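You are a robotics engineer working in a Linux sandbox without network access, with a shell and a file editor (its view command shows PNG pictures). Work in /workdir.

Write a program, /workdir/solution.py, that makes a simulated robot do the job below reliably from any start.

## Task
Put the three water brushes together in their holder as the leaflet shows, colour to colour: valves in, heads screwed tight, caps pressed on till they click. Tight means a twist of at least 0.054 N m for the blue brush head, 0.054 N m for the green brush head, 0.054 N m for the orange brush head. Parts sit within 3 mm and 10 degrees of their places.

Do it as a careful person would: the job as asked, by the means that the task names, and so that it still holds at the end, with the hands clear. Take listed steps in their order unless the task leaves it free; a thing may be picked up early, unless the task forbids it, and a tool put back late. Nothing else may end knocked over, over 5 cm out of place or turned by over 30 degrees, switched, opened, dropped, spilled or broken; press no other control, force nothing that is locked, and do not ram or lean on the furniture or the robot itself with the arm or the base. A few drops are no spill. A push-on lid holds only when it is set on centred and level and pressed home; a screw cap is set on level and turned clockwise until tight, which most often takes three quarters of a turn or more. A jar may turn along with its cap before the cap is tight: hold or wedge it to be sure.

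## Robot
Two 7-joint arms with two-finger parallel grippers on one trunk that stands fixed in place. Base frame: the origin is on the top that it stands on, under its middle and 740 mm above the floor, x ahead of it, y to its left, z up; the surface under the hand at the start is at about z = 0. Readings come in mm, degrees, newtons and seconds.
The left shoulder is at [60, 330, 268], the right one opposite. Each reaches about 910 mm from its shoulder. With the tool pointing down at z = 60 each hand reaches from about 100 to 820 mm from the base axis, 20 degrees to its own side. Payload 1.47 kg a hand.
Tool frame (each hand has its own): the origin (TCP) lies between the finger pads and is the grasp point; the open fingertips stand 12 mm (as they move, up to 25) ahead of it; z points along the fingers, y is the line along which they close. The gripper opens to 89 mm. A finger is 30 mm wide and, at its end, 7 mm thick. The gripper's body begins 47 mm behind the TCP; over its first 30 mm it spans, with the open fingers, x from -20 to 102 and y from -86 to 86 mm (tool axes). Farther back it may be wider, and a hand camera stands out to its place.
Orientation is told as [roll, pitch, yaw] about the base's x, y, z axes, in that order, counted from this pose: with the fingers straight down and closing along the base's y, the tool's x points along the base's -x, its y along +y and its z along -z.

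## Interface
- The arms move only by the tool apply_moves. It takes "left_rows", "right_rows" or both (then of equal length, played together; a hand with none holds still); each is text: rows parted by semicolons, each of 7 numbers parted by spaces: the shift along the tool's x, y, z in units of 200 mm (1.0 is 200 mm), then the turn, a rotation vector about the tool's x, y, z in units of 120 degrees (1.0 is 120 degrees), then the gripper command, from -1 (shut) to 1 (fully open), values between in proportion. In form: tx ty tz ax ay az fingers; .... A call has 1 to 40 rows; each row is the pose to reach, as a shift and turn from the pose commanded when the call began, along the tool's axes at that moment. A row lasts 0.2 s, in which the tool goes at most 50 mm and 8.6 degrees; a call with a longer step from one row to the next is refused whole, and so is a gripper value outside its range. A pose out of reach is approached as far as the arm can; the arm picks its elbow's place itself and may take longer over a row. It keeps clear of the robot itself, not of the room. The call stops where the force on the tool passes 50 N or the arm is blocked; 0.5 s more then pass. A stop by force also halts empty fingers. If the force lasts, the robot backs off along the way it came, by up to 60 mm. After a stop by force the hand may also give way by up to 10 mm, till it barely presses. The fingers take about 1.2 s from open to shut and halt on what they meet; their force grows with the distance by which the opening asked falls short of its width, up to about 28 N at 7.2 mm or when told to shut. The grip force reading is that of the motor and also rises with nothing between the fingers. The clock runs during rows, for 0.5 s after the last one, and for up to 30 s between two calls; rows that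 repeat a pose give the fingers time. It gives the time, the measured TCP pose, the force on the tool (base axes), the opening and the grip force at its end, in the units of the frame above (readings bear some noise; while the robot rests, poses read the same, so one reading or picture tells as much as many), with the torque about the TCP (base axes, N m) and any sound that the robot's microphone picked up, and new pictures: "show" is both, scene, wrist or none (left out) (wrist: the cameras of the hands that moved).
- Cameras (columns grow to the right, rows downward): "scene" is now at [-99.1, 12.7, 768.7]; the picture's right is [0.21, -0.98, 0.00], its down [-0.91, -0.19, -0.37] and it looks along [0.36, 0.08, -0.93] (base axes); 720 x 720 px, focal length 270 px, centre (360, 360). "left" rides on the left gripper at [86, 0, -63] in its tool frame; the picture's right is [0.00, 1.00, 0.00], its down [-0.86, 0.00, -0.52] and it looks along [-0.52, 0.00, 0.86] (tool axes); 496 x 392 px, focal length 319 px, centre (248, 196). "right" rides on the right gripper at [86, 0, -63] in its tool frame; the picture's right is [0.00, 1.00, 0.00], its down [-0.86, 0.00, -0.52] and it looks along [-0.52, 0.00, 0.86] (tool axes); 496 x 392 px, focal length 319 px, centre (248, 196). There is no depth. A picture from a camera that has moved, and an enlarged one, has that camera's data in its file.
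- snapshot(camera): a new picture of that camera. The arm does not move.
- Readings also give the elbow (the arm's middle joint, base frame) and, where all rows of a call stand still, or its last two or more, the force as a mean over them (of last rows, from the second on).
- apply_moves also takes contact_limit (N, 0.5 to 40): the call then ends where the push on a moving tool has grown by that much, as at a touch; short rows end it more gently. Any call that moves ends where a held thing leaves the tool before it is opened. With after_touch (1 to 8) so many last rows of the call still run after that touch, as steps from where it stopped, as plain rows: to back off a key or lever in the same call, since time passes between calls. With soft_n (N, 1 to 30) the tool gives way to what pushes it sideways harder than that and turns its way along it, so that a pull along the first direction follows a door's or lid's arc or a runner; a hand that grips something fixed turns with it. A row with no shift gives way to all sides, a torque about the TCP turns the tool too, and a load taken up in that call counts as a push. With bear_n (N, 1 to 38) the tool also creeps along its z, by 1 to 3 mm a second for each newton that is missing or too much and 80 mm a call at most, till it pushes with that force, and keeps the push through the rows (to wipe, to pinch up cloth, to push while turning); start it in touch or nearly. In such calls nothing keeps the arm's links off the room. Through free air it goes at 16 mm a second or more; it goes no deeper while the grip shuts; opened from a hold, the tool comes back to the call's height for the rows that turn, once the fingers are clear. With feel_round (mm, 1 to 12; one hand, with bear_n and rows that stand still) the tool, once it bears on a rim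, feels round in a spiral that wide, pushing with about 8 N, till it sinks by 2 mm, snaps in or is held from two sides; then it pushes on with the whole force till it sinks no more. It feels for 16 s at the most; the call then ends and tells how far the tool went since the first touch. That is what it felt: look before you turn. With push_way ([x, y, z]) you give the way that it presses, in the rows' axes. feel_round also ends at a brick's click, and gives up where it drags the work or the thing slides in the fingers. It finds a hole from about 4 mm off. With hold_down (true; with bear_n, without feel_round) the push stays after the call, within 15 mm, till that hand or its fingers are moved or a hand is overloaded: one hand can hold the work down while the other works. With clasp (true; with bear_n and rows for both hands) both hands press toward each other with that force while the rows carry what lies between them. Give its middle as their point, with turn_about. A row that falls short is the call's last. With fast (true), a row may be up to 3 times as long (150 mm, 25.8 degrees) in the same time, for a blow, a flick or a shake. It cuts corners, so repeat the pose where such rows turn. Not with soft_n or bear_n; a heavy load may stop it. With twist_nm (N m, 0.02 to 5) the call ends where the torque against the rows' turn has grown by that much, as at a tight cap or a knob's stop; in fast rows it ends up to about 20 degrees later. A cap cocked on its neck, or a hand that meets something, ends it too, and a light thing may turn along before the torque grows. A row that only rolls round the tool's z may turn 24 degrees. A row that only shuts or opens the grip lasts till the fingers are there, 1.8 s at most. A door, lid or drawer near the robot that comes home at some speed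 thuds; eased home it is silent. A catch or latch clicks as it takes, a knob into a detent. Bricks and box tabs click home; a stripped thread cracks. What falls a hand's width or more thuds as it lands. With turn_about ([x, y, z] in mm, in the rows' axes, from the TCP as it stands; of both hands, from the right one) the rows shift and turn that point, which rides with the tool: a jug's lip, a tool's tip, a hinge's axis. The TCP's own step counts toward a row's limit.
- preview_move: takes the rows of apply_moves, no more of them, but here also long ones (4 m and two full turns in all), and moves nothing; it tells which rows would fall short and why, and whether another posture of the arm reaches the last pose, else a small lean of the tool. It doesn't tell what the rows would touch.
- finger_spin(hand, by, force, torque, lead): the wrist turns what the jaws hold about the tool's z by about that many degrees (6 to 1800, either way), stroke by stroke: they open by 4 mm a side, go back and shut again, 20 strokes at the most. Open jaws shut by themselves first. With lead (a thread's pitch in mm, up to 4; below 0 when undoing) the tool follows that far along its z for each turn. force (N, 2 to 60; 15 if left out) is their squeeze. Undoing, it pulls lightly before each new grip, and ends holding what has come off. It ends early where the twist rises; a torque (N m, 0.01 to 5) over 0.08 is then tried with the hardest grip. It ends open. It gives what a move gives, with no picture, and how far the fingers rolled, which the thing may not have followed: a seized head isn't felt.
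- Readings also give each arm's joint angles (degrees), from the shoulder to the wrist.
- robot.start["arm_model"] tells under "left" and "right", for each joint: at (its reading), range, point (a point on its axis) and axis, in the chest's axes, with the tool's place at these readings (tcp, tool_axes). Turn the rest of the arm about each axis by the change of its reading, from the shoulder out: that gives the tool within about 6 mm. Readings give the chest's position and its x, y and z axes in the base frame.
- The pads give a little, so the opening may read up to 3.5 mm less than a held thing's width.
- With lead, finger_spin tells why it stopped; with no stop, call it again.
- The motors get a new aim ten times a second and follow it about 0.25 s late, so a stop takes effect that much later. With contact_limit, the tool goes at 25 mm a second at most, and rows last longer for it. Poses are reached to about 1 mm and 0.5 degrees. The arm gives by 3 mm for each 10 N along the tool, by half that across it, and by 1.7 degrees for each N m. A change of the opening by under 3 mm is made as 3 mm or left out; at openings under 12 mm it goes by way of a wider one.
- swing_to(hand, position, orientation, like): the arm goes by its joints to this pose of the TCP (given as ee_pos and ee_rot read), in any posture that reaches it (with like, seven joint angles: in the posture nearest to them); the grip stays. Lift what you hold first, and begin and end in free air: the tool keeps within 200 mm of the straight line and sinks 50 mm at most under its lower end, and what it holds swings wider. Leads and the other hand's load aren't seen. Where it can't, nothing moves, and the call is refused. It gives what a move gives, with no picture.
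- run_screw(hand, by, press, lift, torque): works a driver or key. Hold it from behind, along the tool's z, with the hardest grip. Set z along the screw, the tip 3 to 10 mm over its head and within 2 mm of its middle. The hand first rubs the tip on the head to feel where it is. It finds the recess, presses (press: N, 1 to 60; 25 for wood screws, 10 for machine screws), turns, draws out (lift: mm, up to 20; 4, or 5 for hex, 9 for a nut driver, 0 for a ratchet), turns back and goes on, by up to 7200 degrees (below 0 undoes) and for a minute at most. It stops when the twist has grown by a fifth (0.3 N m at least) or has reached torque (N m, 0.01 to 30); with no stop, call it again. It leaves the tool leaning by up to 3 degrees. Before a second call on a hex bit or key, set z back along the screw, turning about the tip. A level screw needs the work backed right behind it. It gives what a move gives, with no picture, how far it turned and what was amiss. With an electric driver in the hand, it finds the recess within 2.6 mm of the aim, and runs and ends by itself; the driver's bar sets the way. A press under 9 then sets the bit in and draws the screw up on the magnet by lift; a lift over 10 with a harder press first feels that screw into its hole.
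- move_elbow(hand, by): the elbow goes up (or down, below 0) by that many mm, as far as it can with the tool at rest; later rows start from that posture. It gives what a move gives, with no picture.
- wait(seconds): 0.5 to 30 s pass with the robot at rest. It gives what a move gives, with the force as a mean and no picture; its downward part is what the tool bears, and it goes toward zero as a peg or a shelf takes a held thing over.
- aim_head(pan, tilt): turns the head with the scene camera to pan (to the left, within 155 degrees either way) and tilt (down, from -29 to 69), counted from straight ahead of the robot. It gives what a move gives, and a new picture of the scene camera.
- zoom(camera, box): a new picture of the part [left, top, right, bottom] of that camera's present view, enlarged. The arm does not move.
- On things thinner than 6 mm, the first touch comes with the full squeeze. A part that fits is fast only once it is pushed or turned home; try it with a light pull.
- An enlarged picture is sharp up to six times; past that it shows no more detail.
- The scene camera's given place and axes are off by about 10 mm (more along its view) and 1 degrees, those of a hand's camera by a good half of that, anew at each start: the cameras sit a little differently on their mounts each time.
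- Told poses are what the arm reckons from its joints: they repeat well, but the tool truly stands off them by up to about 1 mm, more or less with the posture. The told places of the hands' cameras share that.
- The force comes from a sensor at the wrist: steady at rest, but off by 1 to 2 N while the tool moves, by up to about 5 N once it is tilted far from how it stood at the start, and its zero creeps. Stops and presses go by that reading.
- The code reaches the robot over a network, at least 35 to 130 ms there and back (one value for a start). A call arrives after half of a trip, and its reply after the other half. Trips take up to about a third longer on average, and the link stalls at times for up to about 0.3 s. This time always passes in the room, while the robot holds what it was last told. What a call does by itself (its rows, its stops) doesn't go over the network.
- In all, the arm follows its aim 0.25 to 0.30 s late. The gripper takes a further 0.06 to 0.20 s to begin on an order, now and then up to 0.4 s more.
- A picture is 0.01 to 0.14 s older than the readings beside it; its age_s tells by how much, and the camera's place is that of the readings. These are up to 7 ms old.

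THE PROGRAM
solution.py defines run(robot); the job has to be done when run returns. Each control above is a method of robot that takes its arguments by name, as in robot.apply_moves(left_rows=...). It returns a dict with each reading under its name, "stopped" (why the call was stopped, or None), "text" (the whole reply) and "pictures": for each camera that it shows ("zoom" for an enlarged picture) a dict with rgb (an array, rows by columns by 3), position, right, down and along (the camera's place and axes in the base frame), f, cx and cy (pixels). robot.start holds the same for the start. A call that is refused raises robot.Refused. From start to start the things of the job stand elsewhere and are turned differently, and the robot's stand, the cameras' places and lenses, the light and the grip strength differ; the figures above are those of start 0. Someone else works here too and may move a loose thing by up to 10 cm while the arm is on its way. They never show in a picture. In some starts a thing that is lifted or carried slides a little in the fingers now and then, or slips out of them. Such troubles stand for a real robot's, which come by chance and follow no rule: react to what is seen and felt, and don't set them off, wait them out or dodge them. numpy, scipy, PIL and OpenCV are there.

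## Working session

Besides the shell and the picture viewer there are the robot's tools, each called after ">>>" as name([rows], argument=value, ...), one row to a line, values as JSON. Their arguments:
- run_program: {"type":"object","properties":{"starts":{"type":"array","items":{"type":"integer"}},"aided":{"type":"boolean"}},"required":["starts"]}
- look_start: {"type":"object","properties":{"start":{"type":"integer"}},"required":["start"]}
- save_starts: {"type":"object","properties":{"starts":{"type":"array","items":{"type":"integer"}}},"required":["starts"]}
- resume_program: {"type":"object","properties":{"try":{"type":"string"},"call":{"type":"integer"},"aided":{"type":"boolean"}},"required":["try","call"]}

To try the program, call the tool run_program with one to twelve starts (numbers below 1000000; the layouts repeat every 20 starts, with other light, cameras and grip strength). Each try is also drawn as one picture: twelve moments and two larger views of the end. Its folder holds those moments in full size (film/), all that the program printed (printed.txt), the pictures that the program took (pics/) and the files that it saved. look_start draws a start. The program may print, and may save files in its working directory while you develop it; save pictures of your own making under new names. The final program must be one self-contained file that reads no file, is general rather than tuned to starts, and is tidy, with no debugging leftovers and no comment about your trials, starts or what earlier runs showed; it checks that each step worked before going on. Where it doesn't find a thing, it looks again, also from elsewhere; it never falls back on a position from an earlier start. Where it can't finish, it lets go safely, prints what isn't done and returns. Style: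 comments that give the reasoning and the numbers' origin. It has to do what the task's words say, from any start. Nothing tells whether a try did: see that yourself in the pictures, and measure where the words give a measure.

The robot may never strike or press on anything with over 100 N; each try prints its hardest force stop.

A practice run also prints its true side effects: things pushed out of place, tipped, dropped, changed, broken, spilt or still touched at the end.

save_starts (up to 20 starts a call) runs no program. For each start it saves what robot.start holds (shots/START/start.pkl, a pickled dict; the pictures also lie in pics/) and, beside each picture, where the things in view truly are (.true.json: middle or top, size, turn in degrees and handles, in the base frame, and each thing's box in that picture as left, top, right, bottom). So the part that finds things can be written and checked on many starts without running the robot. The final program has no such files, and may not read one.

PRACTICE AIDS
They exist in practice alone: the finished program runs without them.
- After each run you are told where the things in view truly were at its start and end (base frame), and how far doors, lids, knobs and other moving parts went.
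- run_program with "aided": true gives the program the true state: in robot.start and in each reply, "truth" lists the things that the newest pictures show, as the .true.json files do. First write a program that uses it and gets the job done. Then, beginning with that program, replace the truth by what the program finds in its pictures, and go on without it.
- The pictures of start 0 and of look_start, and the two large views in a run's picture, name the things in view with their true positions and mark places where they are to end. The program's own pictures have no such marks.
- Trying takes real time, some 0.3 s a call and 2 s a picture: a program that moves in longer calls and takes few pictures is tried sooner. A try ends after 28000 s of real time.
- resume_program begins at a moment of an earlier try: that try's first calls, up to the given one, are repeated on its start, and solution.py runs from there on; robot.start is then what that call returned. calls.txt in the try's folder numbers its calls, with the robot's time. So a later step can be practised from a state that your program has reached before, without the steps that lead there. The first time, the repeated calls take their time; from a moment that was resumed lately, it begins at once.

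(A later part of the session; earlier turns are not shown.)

View /workdir/pics/m.png

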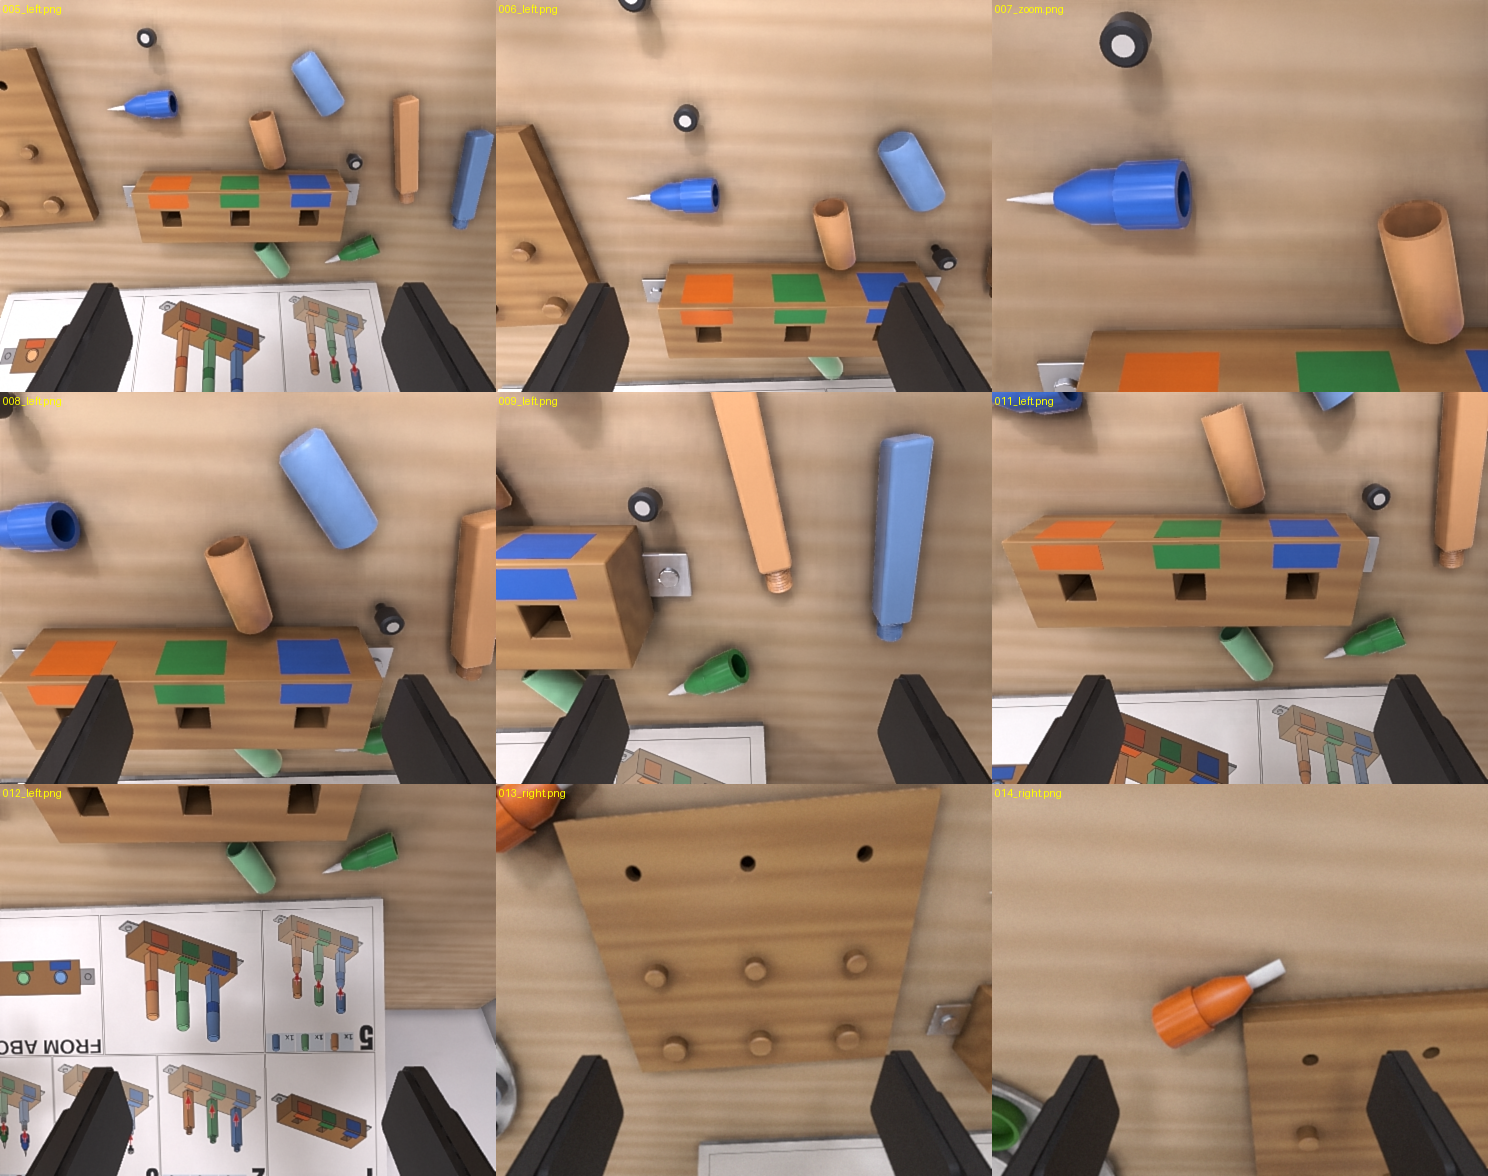

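```bash
cd /workdir; cat > dev/ortho.py <<'EOF'
import pickle,numpy as np,cv2
from PIL import Image
def ortho(p,x0,x1,y0,y1,res,z=0):
    xs=np.arange(x1,x0,-res); ys=np.arange(y1,y0,-res)
    X,Y=np.meshgrid(xs,ys,indexing='ij')
    P=np.stack([X,Y,np.full_like(X,z,dtype=float)],-1)-np.array(p['position'])
    d=P@np.array(p['along'])
    u=p['cx']+p['f']*(P@np.array(p['right']))/d; v=p['cy']+p['f']*(P@np.array(p['down']))/d
    return cv2.remap(p['rgb'],u.astype('f4'),v.astype('f4'),cv2.INTER_LINEAR)
if __name__=='__main__':
    ims=[]
    for s in range(20):
        d=pickle.load(open(f'shots/{s}/start.pkl','rb'))
        im=ortho(d['pictures']['scene'],-200,850,-450,750,3.)
        for y in (500,600): cv2.line(im,(int((750-y)/3),0),(int((750-y)/3),349),(255,0,0),1)
        for x in (700,0): cv2.line(im,(0,int((850-x)/3)),(399,int((850-x)/3)),(255,0,0),1)
        cv2.putText(im,str(s),(5,20),0,.7,(255,255,0),2)
        ims.append(im)
    M=np.vstack([np.hstack(ims[i*4:i*4+4]) for i in range(5)])
    Image.fromarray(M).save('pics/m.png')
EOF
python3 dev/ortho.py
```

```text
(no output)
```

View /workdir/pics/m.png

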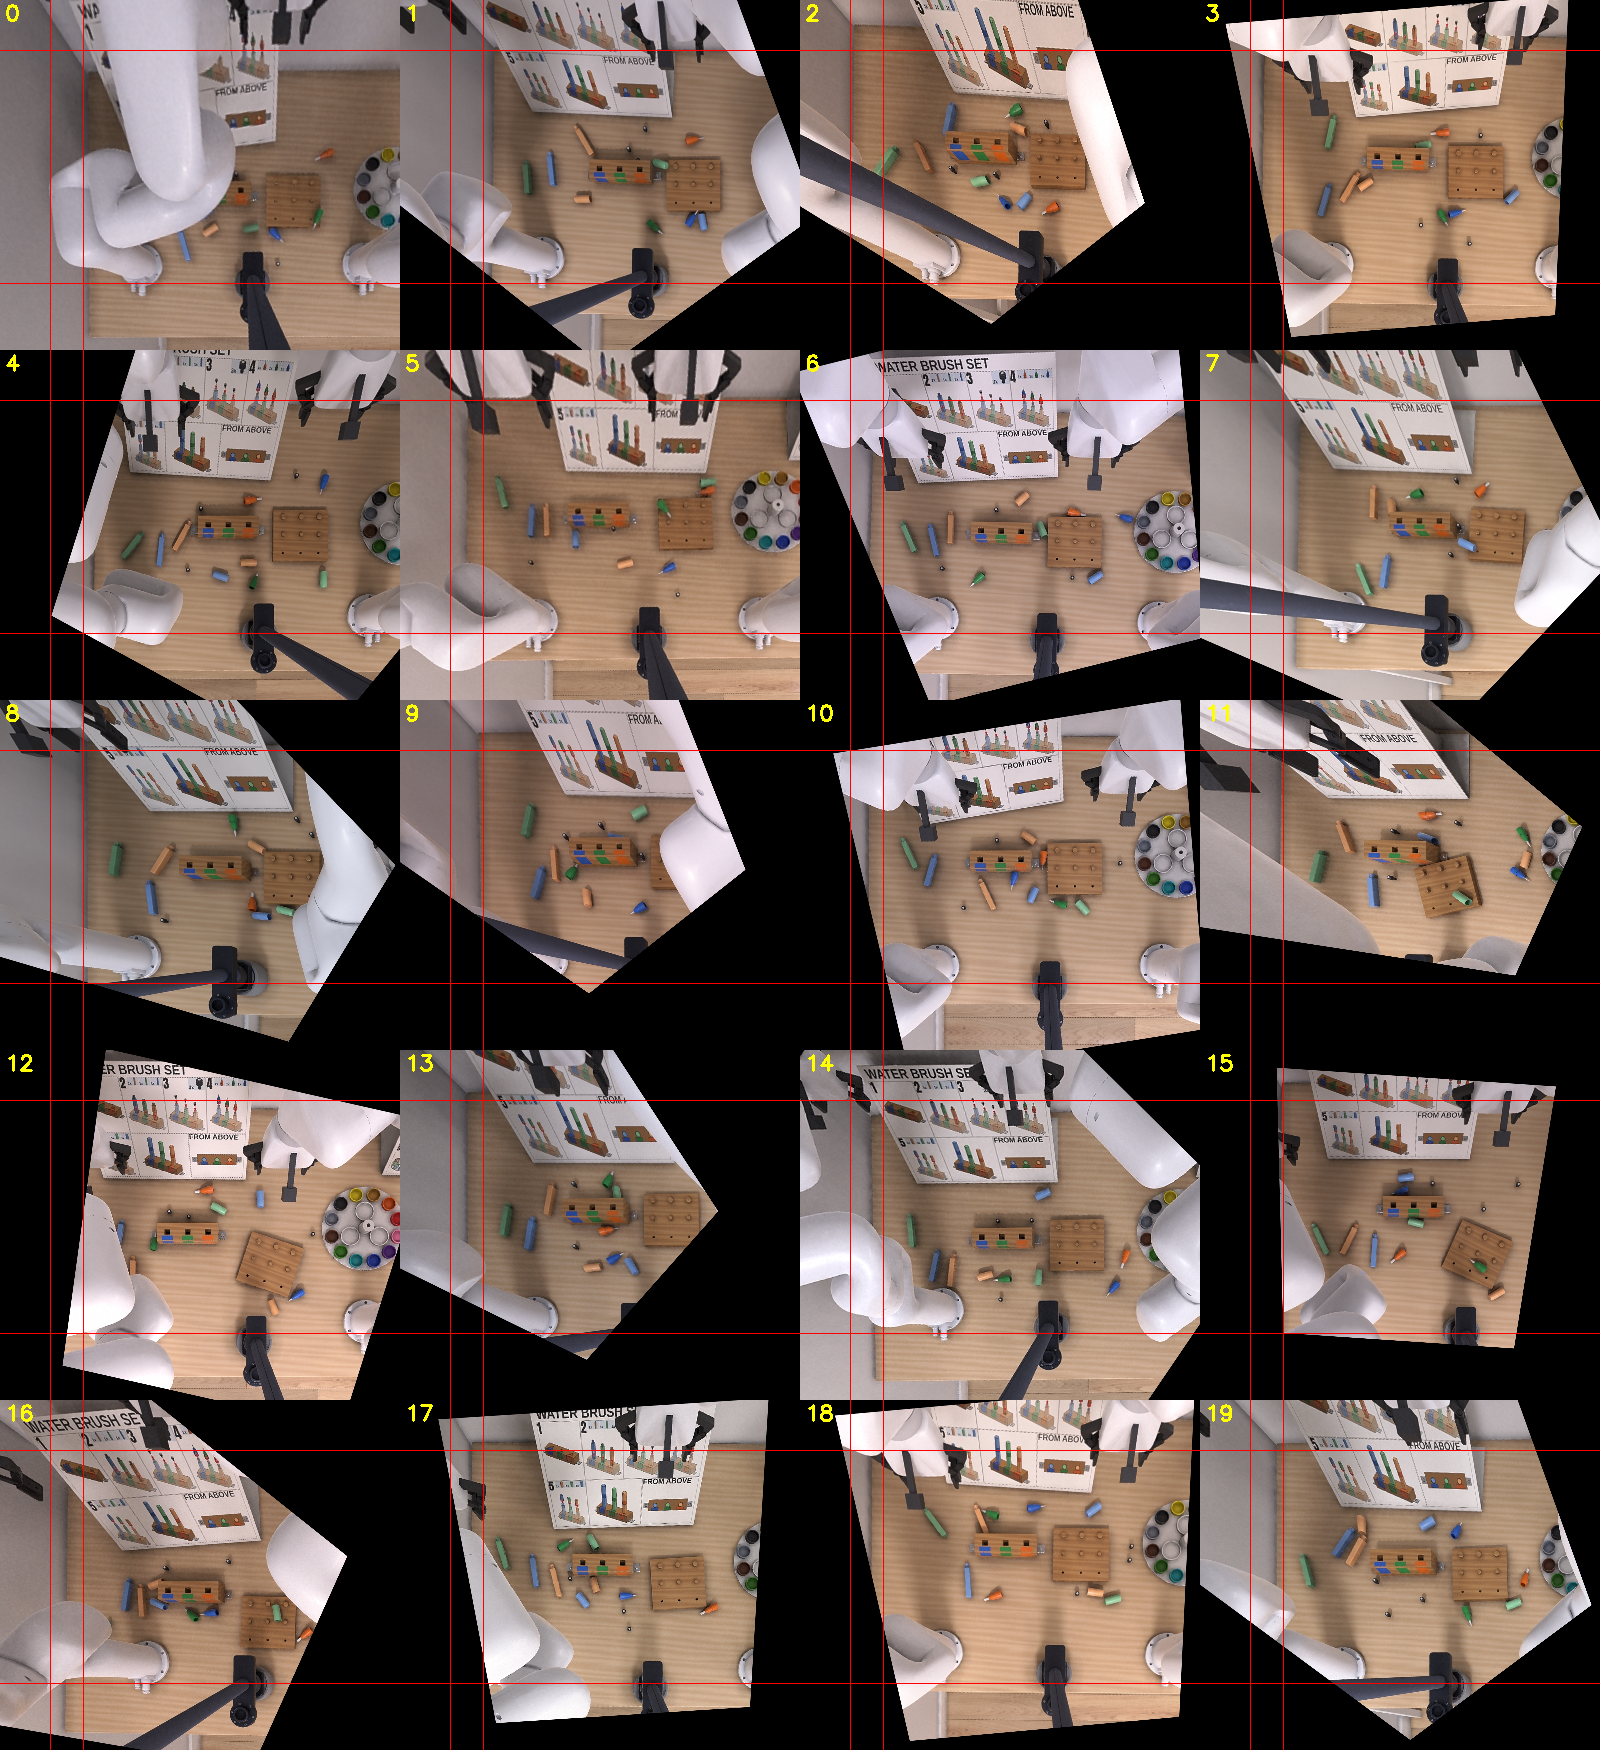

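```bash
cd /workdir; cat > dev/kin.py <<'EOF'
import numpy as np
from scipy.spatial.transform import Rotation as Rot
R0=np.diag([-1.,1.,-1.])
def rpy(r,p,y): return Rot.from_euler('xyz',[r,p,y],degrees=True).as_matrix()@R0
def torpy(R): return Rot.from_matrix(R@R0.T).as_euler('xyz',degrees=True)
def skew(a): return np.array([[0,-a[2],a[1]],[a[2],0,-a[0]],[-a[1],a[0],0.]])
class Kin:
    def __init__(s,start,h):
        m=start['arm_model'][h]; C=np.array(start['chest axes']).T; c=np.array(start['chest position'])
        s.q0=np.radians(m['at']); s.lim=np.radians(m['range'])
        s.pt=np.array(m['point'])@C.T+c; s.ax=np.array(m['axis'])@C.T; s.ax/=np.linalg.norm(s.ax,axis=1)[:,None]
        s.tcp=C@np.array(m['tcp'])+c; s.R=Rot.from_matrix(C@np.array(m['tool_axes']).T).as_matrix()
        s.K=[skew(a) for a in s.ax]
    def fk(s,q):
        q=np.atleast_2d(q); n=len(q); R=np.tile(np.eye(3),(n,1,1)); t=np.zeros((n,3)); P=[];A=[]
        for j in range(7):
            P.append(R@s.pt[j]+t); A.append(R@s.ax[j])
            d=(q[:,j]-s.q0[j])[:,None,None]
            E=np.eye(3)+np.sin(d)*s.K[j]+(1-np.cos(d))*(s.K[j]@s.K[j])
            R=R@E; t=P[-1]-R@s.pt[j]
        return R@s.tcp+t,R@s.R,np.stack(P,1),np.stack(A,1)
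    def ik(s,p,R,q,iters=60):
        q=np.array(np.atleast_2d(q),float)
        for it in range(iters):
            t,Rt,P,A=s.fk(q)
            e=np.concatenate([(p-t)/200,Rot.from_matrix(R@Rt.transpose(0,2,1)).as_rotvec()],1)
            J=np.concatenate([np.cross(A,t[:,None]-P)/200,A],2).transpose(0,2,1)
            dq=(J.transpose(0,2,1)@np.linalg.solve(J@J.transpose(0,2,1)+1e-3*np.eye(6),e[...,None]))[...,0]
            dq*=np.minimum(1,.4/(np.abs(dq).max(1,keepdims=True)+1e-9))
            q=np.clip(q+dq,s.lim[:,0]+.03,s.lim[:,1]-.03)
        return q,np.linalg.norm(e,axis=1)
EOF
cat > /tmp/t.py <<'EOF'
import sys; sys.path.insert(0,'dev')
from kin import *
import pickle
np.set_printoptions(precision=2,suppress=True,linewidth=150)
for s in (17,0):
  d=pickle.load(open(f'shots/{s}/start.pkl','rb'))
  for h in('left','right'):
    k=Kin(d,h)
    t,R,P,A=k.fk(np.zeros(7))
    print(h,t,R[0].T.ravel()); print(np.hstack([P[0],A[0]]))
d=pickle.load(open(f'shots/17/start.pkl','rb'))
k=Kin(d,'left'); print(k.fk(np.radians([-30.7, -74.6, 72.1, 152.7, 67.1, 84.2, 175.2]))[0])
k=Kin(d,'right'); print(k.fk(np.radians([35.7, -22.3, 5.9, 172.9, 4.2, 29.4, -142.6]))[0])
for s in range(20):
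  d=pickle.load(open(f'shots/{s}/start.pkl','rb'))
  print(s,d['left_joint angles'],d['right_joint angles'],d['left_grip_width'],d['right_grip_width'])
EOF
python3 /tmp/t.py
```

```text
left [[ -41.01  329.88 1150.22]] [-1. -0. -0.  0. -1.  0. -0.  0.  1.]
[[  59.87  329.92  267.9     0.      0.     -1.  ]
 [  59.87  329.92  267.9    -0.      1.      0.  ]
 [  59.87  329.98  560.89   -0.     -0.     -1.  ]
 [ 112.47  329.98  560.94   -0.      1.      0.  ]
 [  34.97  329.89  903.42    0.      0.     -1.  ]
 [  34.97  329.89  903.42   -0.      1.      0.  ]
 [ -40.99  329.93 1000.42    0.     -0.     -1.  ]]
right [[ -41.06 -330.21 1150.25]] [-1. -0. -0.  0. -1. -0. -0. -0.  1.]
[[  60.13 -330.08  267.9     0.      0.      1.  ]
 [  60.13 -330.08  267.9    -0.      1.      0.  ]
 [  60.15 -330.07  560.97   -0.      0.      1.  ]
 [ 112.57 -330.06  560.93   -0.      1.     -0.  ]
 [  35.03 -330.1   903.49   -0.      0.      1.  ]
 [  35.03 -330.1   903.49   -0.      1.     -0.  ]
 [ -40.96 -330.16 1000.45   -0.     -0.      1.  ]]
left [[ -41.15  330.02 1150.43]] [-1. -0.  0.  0. -1. -0.  0. -0.  1.]
[[  59.87  330.02  268.      0.      0.     -1.  ]
 [  59.87  330.02  268.     -0.      1.      0.  ]
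 [  59.86  329.97  561.03   -0.      0.     -1.  ]
 [ 112.34  329.98  561.05   -0.      1.      0.  ]
 [  34.82  330.02  903.55   -0.      0.     -1.  ]
 [  34.82  330.02  903.55   -0.      1.      0.  ]
 [ -41.19  330.03 1000.63   -0.      0.     -1.  ]]
right [[ -40.98 -329.93 1150.26]] [-1. -0. -0.  0. -1.  0. -0.  0.  1.]
[[  60.13 -329.98  268.      0.      0.      1.  ]
 [  60.13 -329.98  268.     -0.      1.      0.  ]
 [  60.14 -329.98  561.06   -0.     -0.      1.  ]
 [ 112.6  -329.91  561.01   -0.      1.     -0.  ]
 [  35.07 -329.99  903.53   -0.      0.      1.  ]
 [  35.07 -329.99  903.53   -0.      1.     -0.  ]
 [ -40.95 -329.95 1000.46   -0.      0.      1.  ]]
[[270.61 108.63 110.1 ]]
[[ 250.22 -169.59   51.38]]
0 [-97.9, -65.9, 51.5, 108.8, 51.4, 113.8, 136.2] [38.2, -6.6, 3.7, 106.6, 0.5, 80.0, -138.3] 88.8 88.8
1 [-55.1, -32.7, 42.4, 118.7, 21.5, 86.9, 161.2] [31.5, -6.0, -2.3, 117.2, -0.2, 68.8, -150.7] 88.7 88.7
2 [-42.9, -18.0, 16.7, 125.8, 5.4, 71.5, 151.4] [32.4, 11.2, 9.5, 82.7, -1.8, 86.3, -138.1] 88.8 88.8
3 [38.0, -28.9, -18.6, 125.6, -8.9, 82.1, -157.1] [4.0, 8.2, 25.0, 99.6, -3.6, 73.0, -150.2] 88.8 88.8
4 [16.5, -30.0, -3.9, 126.8, -2.0, 83.2, -166.7] [39.7, -12.1, -1.1, 108.8, -0.2, 83.4, -141.3] 88.7 88.7
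5 [38.5, -37.7, -10.5, 127.5, -6.4, 89.7, -149.8] [35.8, -9.8, 4.0, 114.5, 0.7, 75.2, -140.4] 88.8 88.8
6 [30.1, -33.1, -15.2, 132.5, -8.4, 79.8, -161.3] [44.7, -15.2, -6.9, 119.1, -1.8, 76.0, -141.5] 88.7 88.7
7 [40.1, -12.2, -13.3, 118.0, -2.9, 73.9, -152.1] [77.2, -36.9, -44.6, 123.7, -25.1, 85.0, -138.7] 88.9 88.9
8 [41.4, -8.3, -13.2, 121.0, -2.1, 67.2, -150.9] [104.7, -38.1, -86.6, 105.4, -38.7, 79.9, -153.1] 88.8 88.8
9 [-86.7, -19.3, 61.1, 104.5, 16.9, 85.3, 151.5] [36.1, 12.6, 6.6, 80.6, -1.6, 86.8, -137.4] 88.8 88.8
10 [36.9, -24.7, -16.6, 127.5, -7.0, 76.4, -156.6] [83.4, -17.4, -51.1, 119.8, -14.2, 71.9, -141.9] 88.9 88.9
11 [63.6, -28.5, -26.0, 127.2, -12.3, 79.3, -137.3] [58.2, -19.5, -19.8, 122.3, -6.7, 76.2, -139.0] 88.8 88.8
12 [-41.1, -32.3, 29.2, 134.6, 15.7, 74.9, 160.0] [38.3, -6.9, 3.4, 115.1, 0.4, 71.8, -138.5] 88.8 88.8
13 [-42.0, -39.5, 14.2, 128.0, 9.1, 90.9, 149.2] [33.0, 12.2, 9.6, 96.8, -2.1, 71.2, -136.9] 88.8 88.8
14 [-93.6, -18.8, 72.9, 114.5, 19.1, 72.2, 152.3] [35.6, 9.9, 5.4, 86.7, -1.1, 83.4, -139.0] 88.8 88.8
15 [-44.1, -25.7, 20.0, 131.2, 8.9, 73.3, 151.5] [25.7, 6.9, 13.7, 94.5, -1.7, 78.8, -140.4] 88.9 88.9
16 [-44.0, -36.5, 25.8, 133.8, 15.2, 80.2, 154.6] [32.0, 10.5, 9.8, 87.7, -1.8, 82.0, -138.2] 88.8 88.8
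17 [-50.3, -39.4, 22.8, 126.0, 14.4, 91.0, 148.2] [35.5, 10.7, 5.7, 82.4, -1.3, 87.0, -138.7] 88.9 88.9
18 [34.8, -30.8, -18.0, 133.2, -9.1, 76.4, -158.7] [36.3, -7.0, -7.3, 117.5, -0.9, 69.5, -150.7] 88.8 88.8
19 [-52.8, -35.1, 34.2, 124.5, 18.9, 85.9, 154.8] [45.5, -15.1, -7.5, 115.7, -2.0, 79.2, -141.3] 88.8 88.8
```

```bash
cd /workdir; cat > dev/lib0.py <<'EOF'
import pickle, json
def look_R(azim,pitch,roll=0):
    """tool orientation: camera side (tool x) toward azimuth; fingers leaning by pitch toward the camera side"""
    return Rot.from_euler('z',azim,degrees=True).as_matrix()@np.diag([1.,-1.,-1.])@Rot.from_euler('YX',[pitch,roll],degrees=True).as_matrix()
CAM=np.array([86,0,-63.]); CAX=np.array([-.5171,0,.8559])
class Bot:
    def __init__(s,robot):
        s.r=robot; s.last=robot.start
        s.g={h:np.clip(s.last[h+'_grip_width']/89*2-1,-1,1) for h in('left','right')}
        s.pics=[]
        s.k={h:Kin(robot.start,h) for h in s.g} if 'arm_model' in robot.start else None
    def pose(s,h): return np.array(s.last[h+'_ee_pos'],float),rpy(*s.last[h+'_ee_rot'])
    def q(s,h): return np.radians(s.last[h+'_joint angles'])
    def rep(s,h,tag=''):
        L=s.last
        extra=[l for l in L['text'].split('\n') if not l.startswith(('t:','left_','right_','chest','left joints','right joints','head pan','truth'))]
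        print(tag,'t',L['t'],L[h+'_ee_pos'],L[h+'_ee_rot'],'F',L[h+'_contact_force'],'T',L[h+'_torque'],'w',L[h+'_grip_width'],L[h+'_grasp_force'],'q',[round(x) for x in L[h+'_joint angles']],L['stopped'],extra)
    def move(s,h,p=None,R=None,g=None,step=45,hold=0,**kw):
        p0,Ra=s.pose(h)
        if R is None: R=Ra
        if p is None: p=p0
        if g is not None: s.g[h]=g
        p=np.array(p,float)
        d=Ra.T@(p-p0); w=Rot.from_matrix(Ra.T@R).as_rotvec(degrees=True)
        n=int(min(40-hold,max(1,np.ceil(np.linalg.norm(d)/step),np.ceil(np.linalg.norm(w)/8))))
        rows=';'.join(' '.join('%.5f'%v for v in [*(d*i/n/200),*(w*i/n/120),s.g[h]]) for i in list(range(1,n+1))+[n]*hold)
        s.last=s.r.apply_moves(**{h+'_rows':rows},**kw)
        return s.last
    def grip(s,h,w):
        s.g[h]=w/89*2-1
        s.last=s.r.apply_moves(**{h+'_rows':'0 0 0 0 0 0 %.4f'%s.g[h]})
    def swing(s,h,p,R,el=None):
        k=s.k[h]; rng=np.random.default_rng(0); sg=1 if h=='right' else -1
        q=rng.uniform(-1,1,(200,7))*np.radians([100,40,60,50,90,50,170])+np.radians([0,0,0,100,0,70,0])
        q,e=k.ik(np.array(p,float),R,q)
        t,Rt,P,A=k.fk(q)
        c=np.abs(q[:,2])*.5+np.abs(q[:,4])*.3+.1*np.abs(q-s.q(h)).sum(1)+(e>1e-3)*100+np.maximum(0,np.maximum(P[:,2,1],P[:,3,1])-420)*.1+np.maximum(0,450-P[:,3,2])*.01+(q[:,5]<0)*2
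        i=np.argmin(c)
        try: s.last=s.r.swing_to(hand=h,position=list(map(float,p)),orientation=list(map(float,torpy(R))),like=list(map(float,np.degrees(q[i]))))
        except s.r.Refused as ex: print('refused',h,p,ex,np.degrees(q[i]).round()); return False
        print('   wanted',np.degrees(q[i]).round(),e[i].round(4)); s.rep(h,'swing')
        return True
    def view(s,h,at,dist,azim,pitch,roll=0,swing=True):
        R=look_R(azim,pitch,roll); p=np.array(at,float)-R@(CAM+CAX*dist)
        if swing: return s.swing(h,p,R)
        s.move(h,p,R); s.rep(h,'move'); return True
    def snap(s,h,box=None,tag=''):
        s.last=s.r.wait(seconds=.5)
        r=s.r.snapshot(camera=h) if box is None else s.r.zoom(camera=h,box=[float(b) for b in box])
        pic=dict(r['pictures']['zoom' if box is not None else h]); pic.update(hand=h,tag=tag,box=box,read={k:v for k,v in s.last.items() if k not in('pictures','text')},truth=r.get('truth'))
        s.pics.append(pic); return pic
    def zoom_at(s,h,P,z,tag=''):
        p,R=s.pose(h); d=R.T@(np.array(P)-p)-CAM
        u=248+318.9*d[1]/(d@CAX); v=196+318.9*(d@[-.8559,0,-.5171])/(d@CAX)
        w,hh=248/z,196/z; u=np.clip(u,w,496-w); v=np.clip(v,hh,392-hh)
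        return s.snap(h,[round(u-w),round(v-hh),round(u-w)+round(2*w),round(v-hh)+round(2*hh)],tag)
    def save(s): pickle.dump(s.pics,open('pics.pkl','wb'))
EOF
cat > dev/e1.py <<'EOF'
def run(robot):
    b=Bot(robot)
    H=np.array([372,150,30.])
    b.swing('left',[330,330,330],look_R(180,0))
    for h,views in (('right',[(200,0,0,0),(260,60,10,0),(220,200,0,0),(300,-60,20,0),(200,120,0,0),(320,0,25,0),(230,-120,-10,0)]),('left',[(200,0,0,0),(260,60,10,0),(220,200,0,0),(300,-60,20,0),(200,120,0,0),(320,0,25,0),(230,-120,-10,0)])):
        for w in (89,60,30,10,89):
            b.grip(h,w); b.snap(h,tag='fing'); b.rep(h)
        for d,az,pi,ro in views:
            if b.view(h,H,d,az,pi,ro): b.snap(h,tag='hold')
        b.swing(h,[330,-200 if h=='right' else 330,330],look_R(0,0))
    b.save()
EOF
cat dev/kin.py dev/lib0.py dev/e1.py > solution.py
```

```text
(no output)
```

>>> run_program(starts=[17], aided=true)

```text
start 17: the program ran to its end; ended at 92 s after 73 calls; force stops 0; side effects: none; picture: runs/004_start17/film.png
truly, at the start (base frame, mm): blue brush barrel middle [351.0, 346.0, 8.0], turned -81.0 degrees; flow valve middle [326.0, 238.0, 9.0], turned 10.0 degrees; green brush barrel middle [404.0, 443.0, 8.0], turned -73.0 degrees; flow valve middle [229.0, 78.0, 9.0], turned 43.0 degrees; orange brush barrel middle [322.0, 283.0, 8.0], turned -76.0 degrees; flow valve middle [177.0, 61.0, 9.0], turned 90.0 degrees; blue brush head middle [278.0, 62.0, 8.0], turned 6.0 degrees; blue brush cap middle [262.0, 200.0, 10.0], turned -53.0 degrees; green brush head middle [432.0, 251.0, 8.0], turned 36.0 degrees; green brush cap middle [437.0, 171.0, 10.0], turned 120.0 degrees; orange brush head middle [236.0, -177.0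, 8.0], turned -153.0 degrees; orange brush cap middle [308.0, 164.0, 10.0], turned 107.0 degrees; water brush leaflet middle [582.0, 82.0, 133.0], turned -88.0 degrees; peg board middle [315.0, -84.0, 11.0], turned -86.0 degrees
truly, at the end (base frame, mm): blue brush barrel middle [351.0, 346.0, 8.0], turned -81.0 degrees; flow valve middle [326.0, 238.0, 9.0], turned 10.0 degrees; green brush barrel middle [404.0, 443.0, 8.0], turned -73.0 degrees; flow valve middle [229.0, 78.0, 9.0], turned 43.0 degrees; orange brush barrel middle [322.0, 283.0, 8.0], turned -76.0 degrees; flow valve middle [177.0, 61.0, 9.0], turned 90.0 degrees; blue brush head middle [278.0, 62.0, 8.0], turned 6.0 degrees; blue brush cap middle [262.0, 200.0, 10.0], turned -53.0 degrees; green brush head middle [432.0, 251.0, 8.0], turned 36.0 degrees; green brush cap middle [437.0, 171.0, 10.0], turned 120.0 degrees; orange brush head middle [236.0, -177.0, 8.0], turned -153.0 degrees; orange brush cap middle [308.0, 164.0, 10.0], turned 107.0 degrees; peg board middle [315.0, -84.0, 11.0], turned -86.0 degrees; palette disc middle [385.0, -378.0, 18.0], turned -90.0 degrees; water brush leaflet middle [582.0, 82.0, 133.0], turned -88.0 degrees
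124, 4, 39, 173] None []
   wanted [ 26. -35.   0. 131.   0.  84.  26.] 0.0
swing t 44.5 [329.6, -200.0, 330.3] [0.0, 0.1, 179.8] F [-0.6, 0.2, 0.1] T [-0.03, -0.09, 0.0] w 88.9 0.1 q [25, -35, 1, 132, 0, 84, 25] None []
 t 46.4 [329.8, 329.7, 329.6] [0.0, -0.1, -0.2] F [0.0, -0.3, 0.0] T [0.05, 0.0, 0.01] w 88.9 0.0 q [-13, -42, 9, 135, 6, 86, 173] None []
 t 49.0 [329.8, 329.7, 329.6] [0.0, -0.1, -0.2] F [0.0, -0.1, 0.0] T [0.02, 0.01, 0.0] w 60.1 0.1 q [-13, -42, 9, 135, 6, 86, 173] None []
 t 51.5 [329.8, 329.7, 329.6] [0.0, -0.1, -0.2] F [0.1, -0.2, -0.1] T [0.04, 0.02, 0.0] w 29.9 0.0 q [-13, -42, 9, 135, 6, 86, 173] None []
 t 53.9 [329.8, 329.7, 329.6] [0.0, -0.1, -0.2] F [0.2, -0.2, 0.0] T [0.05, 0.03, 0.0] w 9.9 0.1 q [-13, -42, 9, 135, 6, 86, 173] None []
 t 57.0 [329.9, 329.7, 329.5] [0.0, -0.1, -0.2] F [-0.1, -0.2, -0.1] T [0.04, 0.0, 0.0] w 88.9 0.1 q [-13, -42, 9, 135, 6, 86, 173] None []
   wanted [ 28. -10.   0. 144.   0.  46.  29.] 0.0
swing t 60.9 [389.6, 149.8, 138.0] [-0.2, -0.2, -179.9] F [0.1, 0.1, 0.1] T [-0.01, 0.02, 0.0] w 88.9 0.1 q [25, -10, 3, 144, 1, 47, 28] None []
   wanted [ 32. -19.  -0. 142. -12.  58.  99.] 0.0
swing t 64.3 [382.2, 167.3, 196.1] [0.2, 9.9, -120.1] F [-0.2, -0.2, 0.2] T [0.03, -0.02, 0.0] w 88.9 0.0 q [33, -19, 0, 142, -12, 58, 99] None []
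   wanted [  34.  -19.    0.  149.    0.   50. -126.] 0.0
swing t 70.7 [345.9, 140.4, 155.0] [-0.1, -0.1, 20.2] F [0.0, -0.1, 0.0] T [0.01, 0.01, 0.0] w 88.9 0.0 q [34, -19, 0, 149, 0, 50, -126] None []
   wanted [ 25. -35.  -0. 152.  15.  47. -45.] 0.0
swing t 74.4 [371.2, 151.3, 235.9] [-0.2, 20.1, 119.9] F [0.1, -0.2, 0.0] T [0.04, 0.01, 0.0] w 88.9 0.0 q [25, -35, 0, 152, 16, 47, -45] None []
   wanted [ 29. -17.  -0. 150.  -0.  47. 149.] 0.0
swing t 80.2 [363.6, 165.1, 138.3] [-0.1, -0.1, -60.0] F [-0.1, -0.2, 0.0] T [0.03, -0.01, 0.01] w 88.9 0.0 q [25, -16, 3, 150, 2, 46, 147] None []
   wanted [ 26. -43.  12. 155.  -9.  47.  42.] 0.0
swing t 84.3 [355.3, 150.1, 255.1] [-0.1, 25.1, 179.8] F [0.1, -0.2, -0.2] T [0.04, 0.0, 0.02] w 88.9 0.1 q [26, -43, 12, 155, -9, 46, 41] None []
   wanted [ 43. -13.   1. 143. -12.  53. -69.] 0.0
swing t 88.6 [344.2, 101.8, 156.0] [0.0, -10.1, 59.8] F [0.0, 0.0, 0.3] T [-0.01, 0.0, 0.01] w 88.9 0.0 q [43, -13, 1, 143, -12, 53, -69] None []
   wanted [ -0. -41.   0. 135.   0.  86.  -0.] 0.0
swing t 92.0 [330.0, 330.1, 330.0] [0.0, -0.1, 179.9] F [-0.1, -0.3, -0.3] T [0.04, -0.02, 0.0] w 88.9 0.1 q [0, -41, 0, 135, 0, 86, 0] None []
```

```bash
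cd /workdir; cat > dev/show.py <<'EOF'
import sys,pickle,os,numpy as np,cv2
from PIL import Image
P=pickle.load(open(sys.argv[1]+'/pics.pkl','rb')); cols=int(sys.argv[2]); idx=eval(sys.argv[3]) if len(sys.argv)>3 else range(len(P))
sc=float(os.environ.get('SC','1'))
ims=[]
for i in idx:
    im=cv2.resize(P[i]['rgb'],(int(496*sc),int(392*sc)),interpolation=cv2.INTER_AREA).copy(); cv2.putText(im,f"{i} {P[i].get('tag','')}",(3,14),0,.5,(255,255,0),1); ims.append(im)
while len(ims)%cols: ims.append(ims[0]*0)
Image.fromarray(np.vstack([np.hstack(ims[i:i+cols]) for i in range(0,len(ims),cols)])).save('/workdir/pics/m.png')
EOF
SC=0.75 python3 dev/show.py runs/004_start17 4 "[0,1,2,3,5,6,7,8,9,10,11,12,17,18,19,20]"; grep -i refus runs/004_start17/printed.txt
```

```text
refused right [371.34385385 151.13647847 235.72809164] it found no way there; nothing moved [ 65.  30.  -2.  75. -16.  87. 126.]
```

View /workdir/pics/m.png

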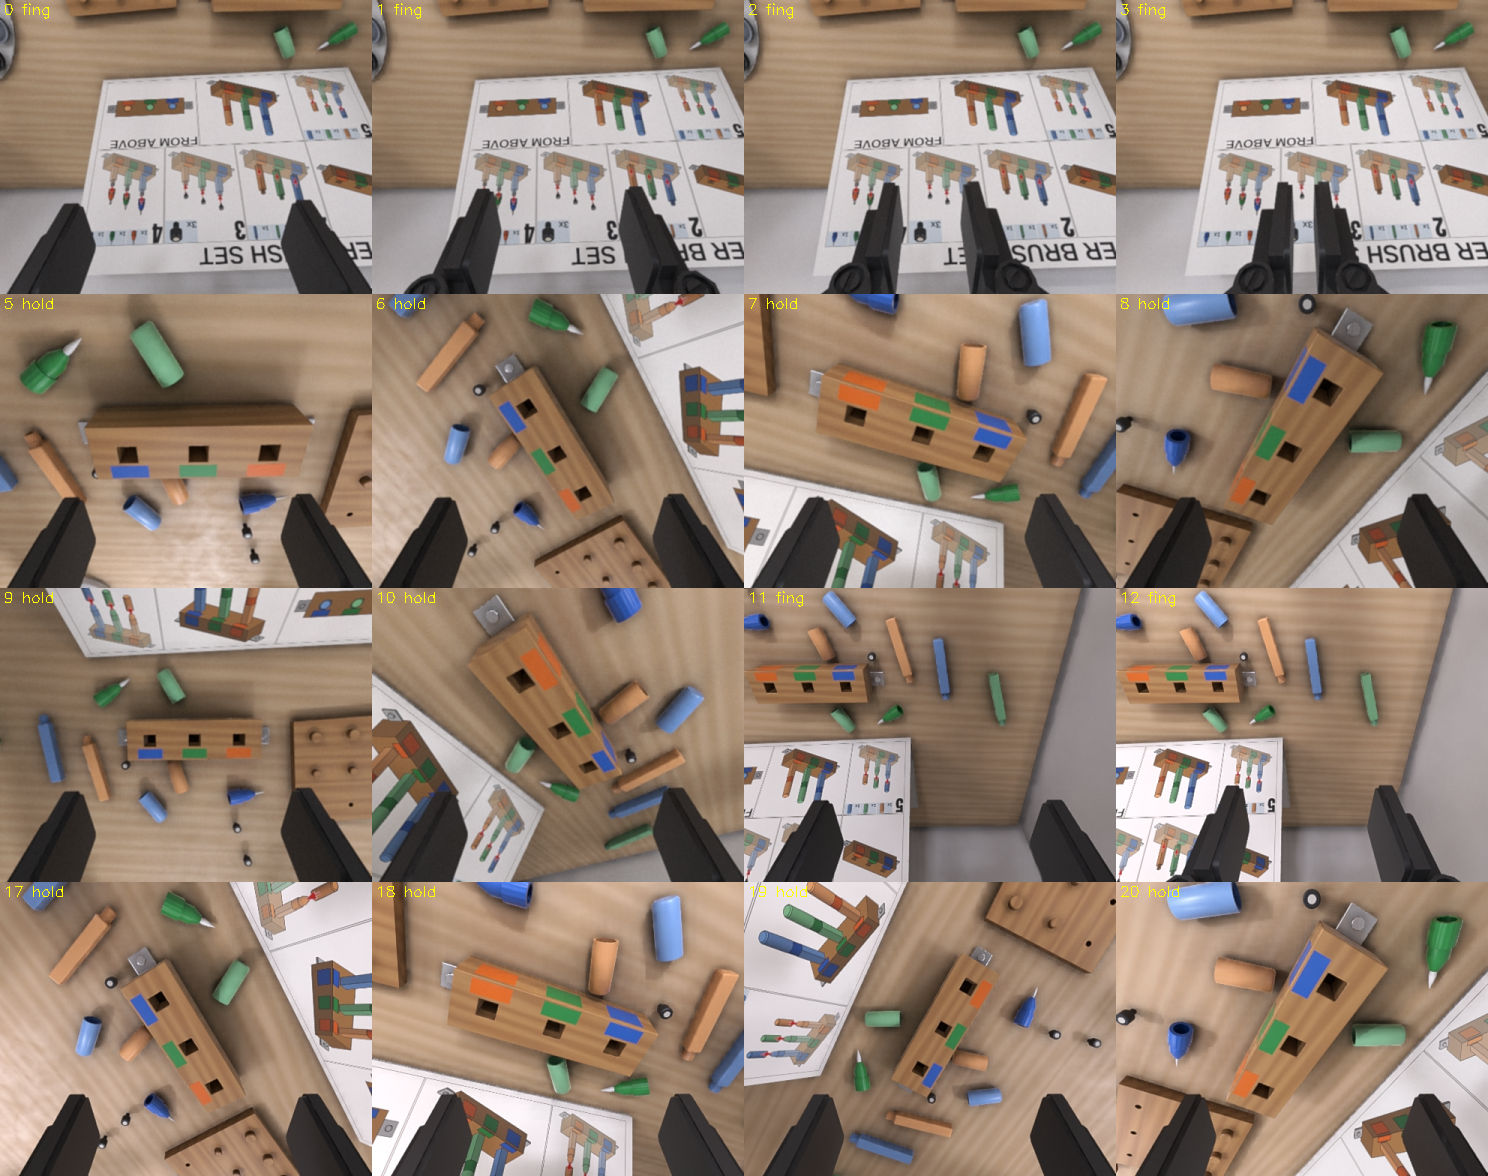

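```bash
cd /workdir; cat >> dev/lib0.py <<'EOF'
import sys
sys.stdout=open('log.txt','w',buffering=1)
EOF
cat > dev/e2.py <<'EOF'
def run(robot):
    b=Bot(robot)
    b.swing('left',[380,230,230],look_R(0,0))
    b.swing('right',[330,-150,300],look_R(-90,0))
    b.view('right',[380,230,300],340,-90,-59)
    for w in (89,20): b.grip('left',w); b.snap('right',tag=f'side{w}')
    b.zoom_at('right',[380,230,240],3,'side20')
    b.move('left',None,look_R(90,0)); b.move('left',None,look_R(90,0))
    b.snap('right',tag='camfar')
    b.move('left',None,look_R(-90,0)); b.move('left',None,look_R(-90,0))
    for w in (89,40,20,0): b.grip('left',w); b.snap('right',tag=f'front{w}')
    b.grip('left',20); b.zoom_at('right',[380,230,240],3,'front20')
    b.view('right',[380,230,450],450,-90,-59); b.snap('right',tag='wrist')
    b.move('left',None,look_R(0,0)); b.snap('right',tag='wrist')
    b.swing('right',[300,-200,300],look_R(0,0))
    b.snap('left',[160,230,336,369],'fing20')
    b.grip('left',89); b.snap('left',[0,230,205,392],'fing89')
    for nm,P,views in (('valve',[229,78,9],[(120,180,-30),(120,180,20)]),('bhead',[278,62,8],[(130,180,20),(130,90,-20)]),('bcap',[262,200,10],[(130,200,20)]),('gcap',[437,171,10],[(150,210,0)]),('barrel',[348,380,8],[]),('neck',[358,353,8],[(130,0,-10),(130,90,10)]),('sock',[372,150,40],[(130,180,20)])):
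        for d,az,pi in views:
            h='left' if P[1]>100 else 'right'
            if h=='left': b.swing('right',[300,-200,300],look_R(0,0))
            else: b.swing('left',[330,330,330],look_R(0,0))
            if b.view(h,P,d+30,az,pi): b.zoom_at(h,P,{'valve':6,'neck':4,'sock':3}.get(nm,3.5),nm)
    b.save()
EOF
cat dev/kin.py dev/lib0.py dev/e2.py > solution.py
```

```text
(no output)
```

>>> run_program(starts=[17])

```text
start 17: the program ran to its end; ended at 103 s after 80 calls; force stops 0; side effects: none; picture: runs/005_start17/film.png
truly, at the start (base frame, mm): blue brush barrel middle [351.0, 346.0, 8.0], turned -81.0 degrees; flow valve middle [326.0, 238.0, 9.0], turned 10.0 degrees; green brush barrel middle [404.0, 443.0, 8.0], turned -73.0 degrees; flow valve middle [229.0, 78.0, 9.0], turned 43.0 degrees; orange brush barrel middle [322.0, 283.0, 8.0], turned -76.0 degrees; flow valve middle [177.0, 61.0, 9.0], turned 90.0 degrees; blue brush head middle [278.0, 62.0, 8.0], turned 6.0 degrees; blue brush cap middle [262.0, 200.0, 10.0], turned -53.0 degrees; green brush head middle [432.0, 251.0, 8.0], turned 36.0 degrees; green brush cap middle [437.0, 171.0, 10.0], turned 120.0 degrees; orange brush head middle [236.0, -177.0, 8.0], turned -153.0 degrees; orange brush cap middle [308.0, 164.0, 10.0], turned 107.0 degrees; water brush leaflet middle [582.0, 82.0, 133.0], turned -88.0 degrees; peg board middle [315.0, -84.0, 11.0], turned -86.0 degrees
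truly, at the end (base frame, mm): blue brush barrel middle [351.0, 346.0, 8.0], turned -81.0 degrees; flow valve middle [326.0, 238.0, 9.0], turned 10.0 degrees; green brush barrel middle [404.0, 443.0, 8.0], turned -73.0 degrees; flow valve middle [229.0, 78.0, 9.0], turned 43.0 degrees; orange brush barrel middle [322.0, 283.0, 8.0], turned -76.0 degrees; flow valve middle [177.0, 61.0, 9.0], turned 90.0 degrees; blue brush head middle [278.0, 62.0, 8.0], turned 6.0 degrees; blue brush cap middle [262.0, 200.0, 10.0], turned -53.0 degrees; green brush head middle [432.0, 251.0, 8.0], turned 36.0 degrees; green brush cap middle [437.0, 171.0, 10.0], turned 120.0 degrees; orange brush head middle [236.0, -177.0, 8.0], turned -153.0 degrees; orange brush cap middle [308.0, 164.0, 10.0], turned 107.0 degrees; water brush leaflet middle [582.0, 82.0, 133.0], turned -88.0 degrees; peg board middle [315.0, -84.0, 11.0], turned -86.0 degrees; palette disc middle [385.0, -378.0, 18.0], turned -90.0 degrees
```

```bash
cd /workdir; R=$(ls -d runs/* | tail -1); grep -i refus $R/log.txt; python3 dev/show.py $R 3 "range(12)"
```

```text
(no output)
```

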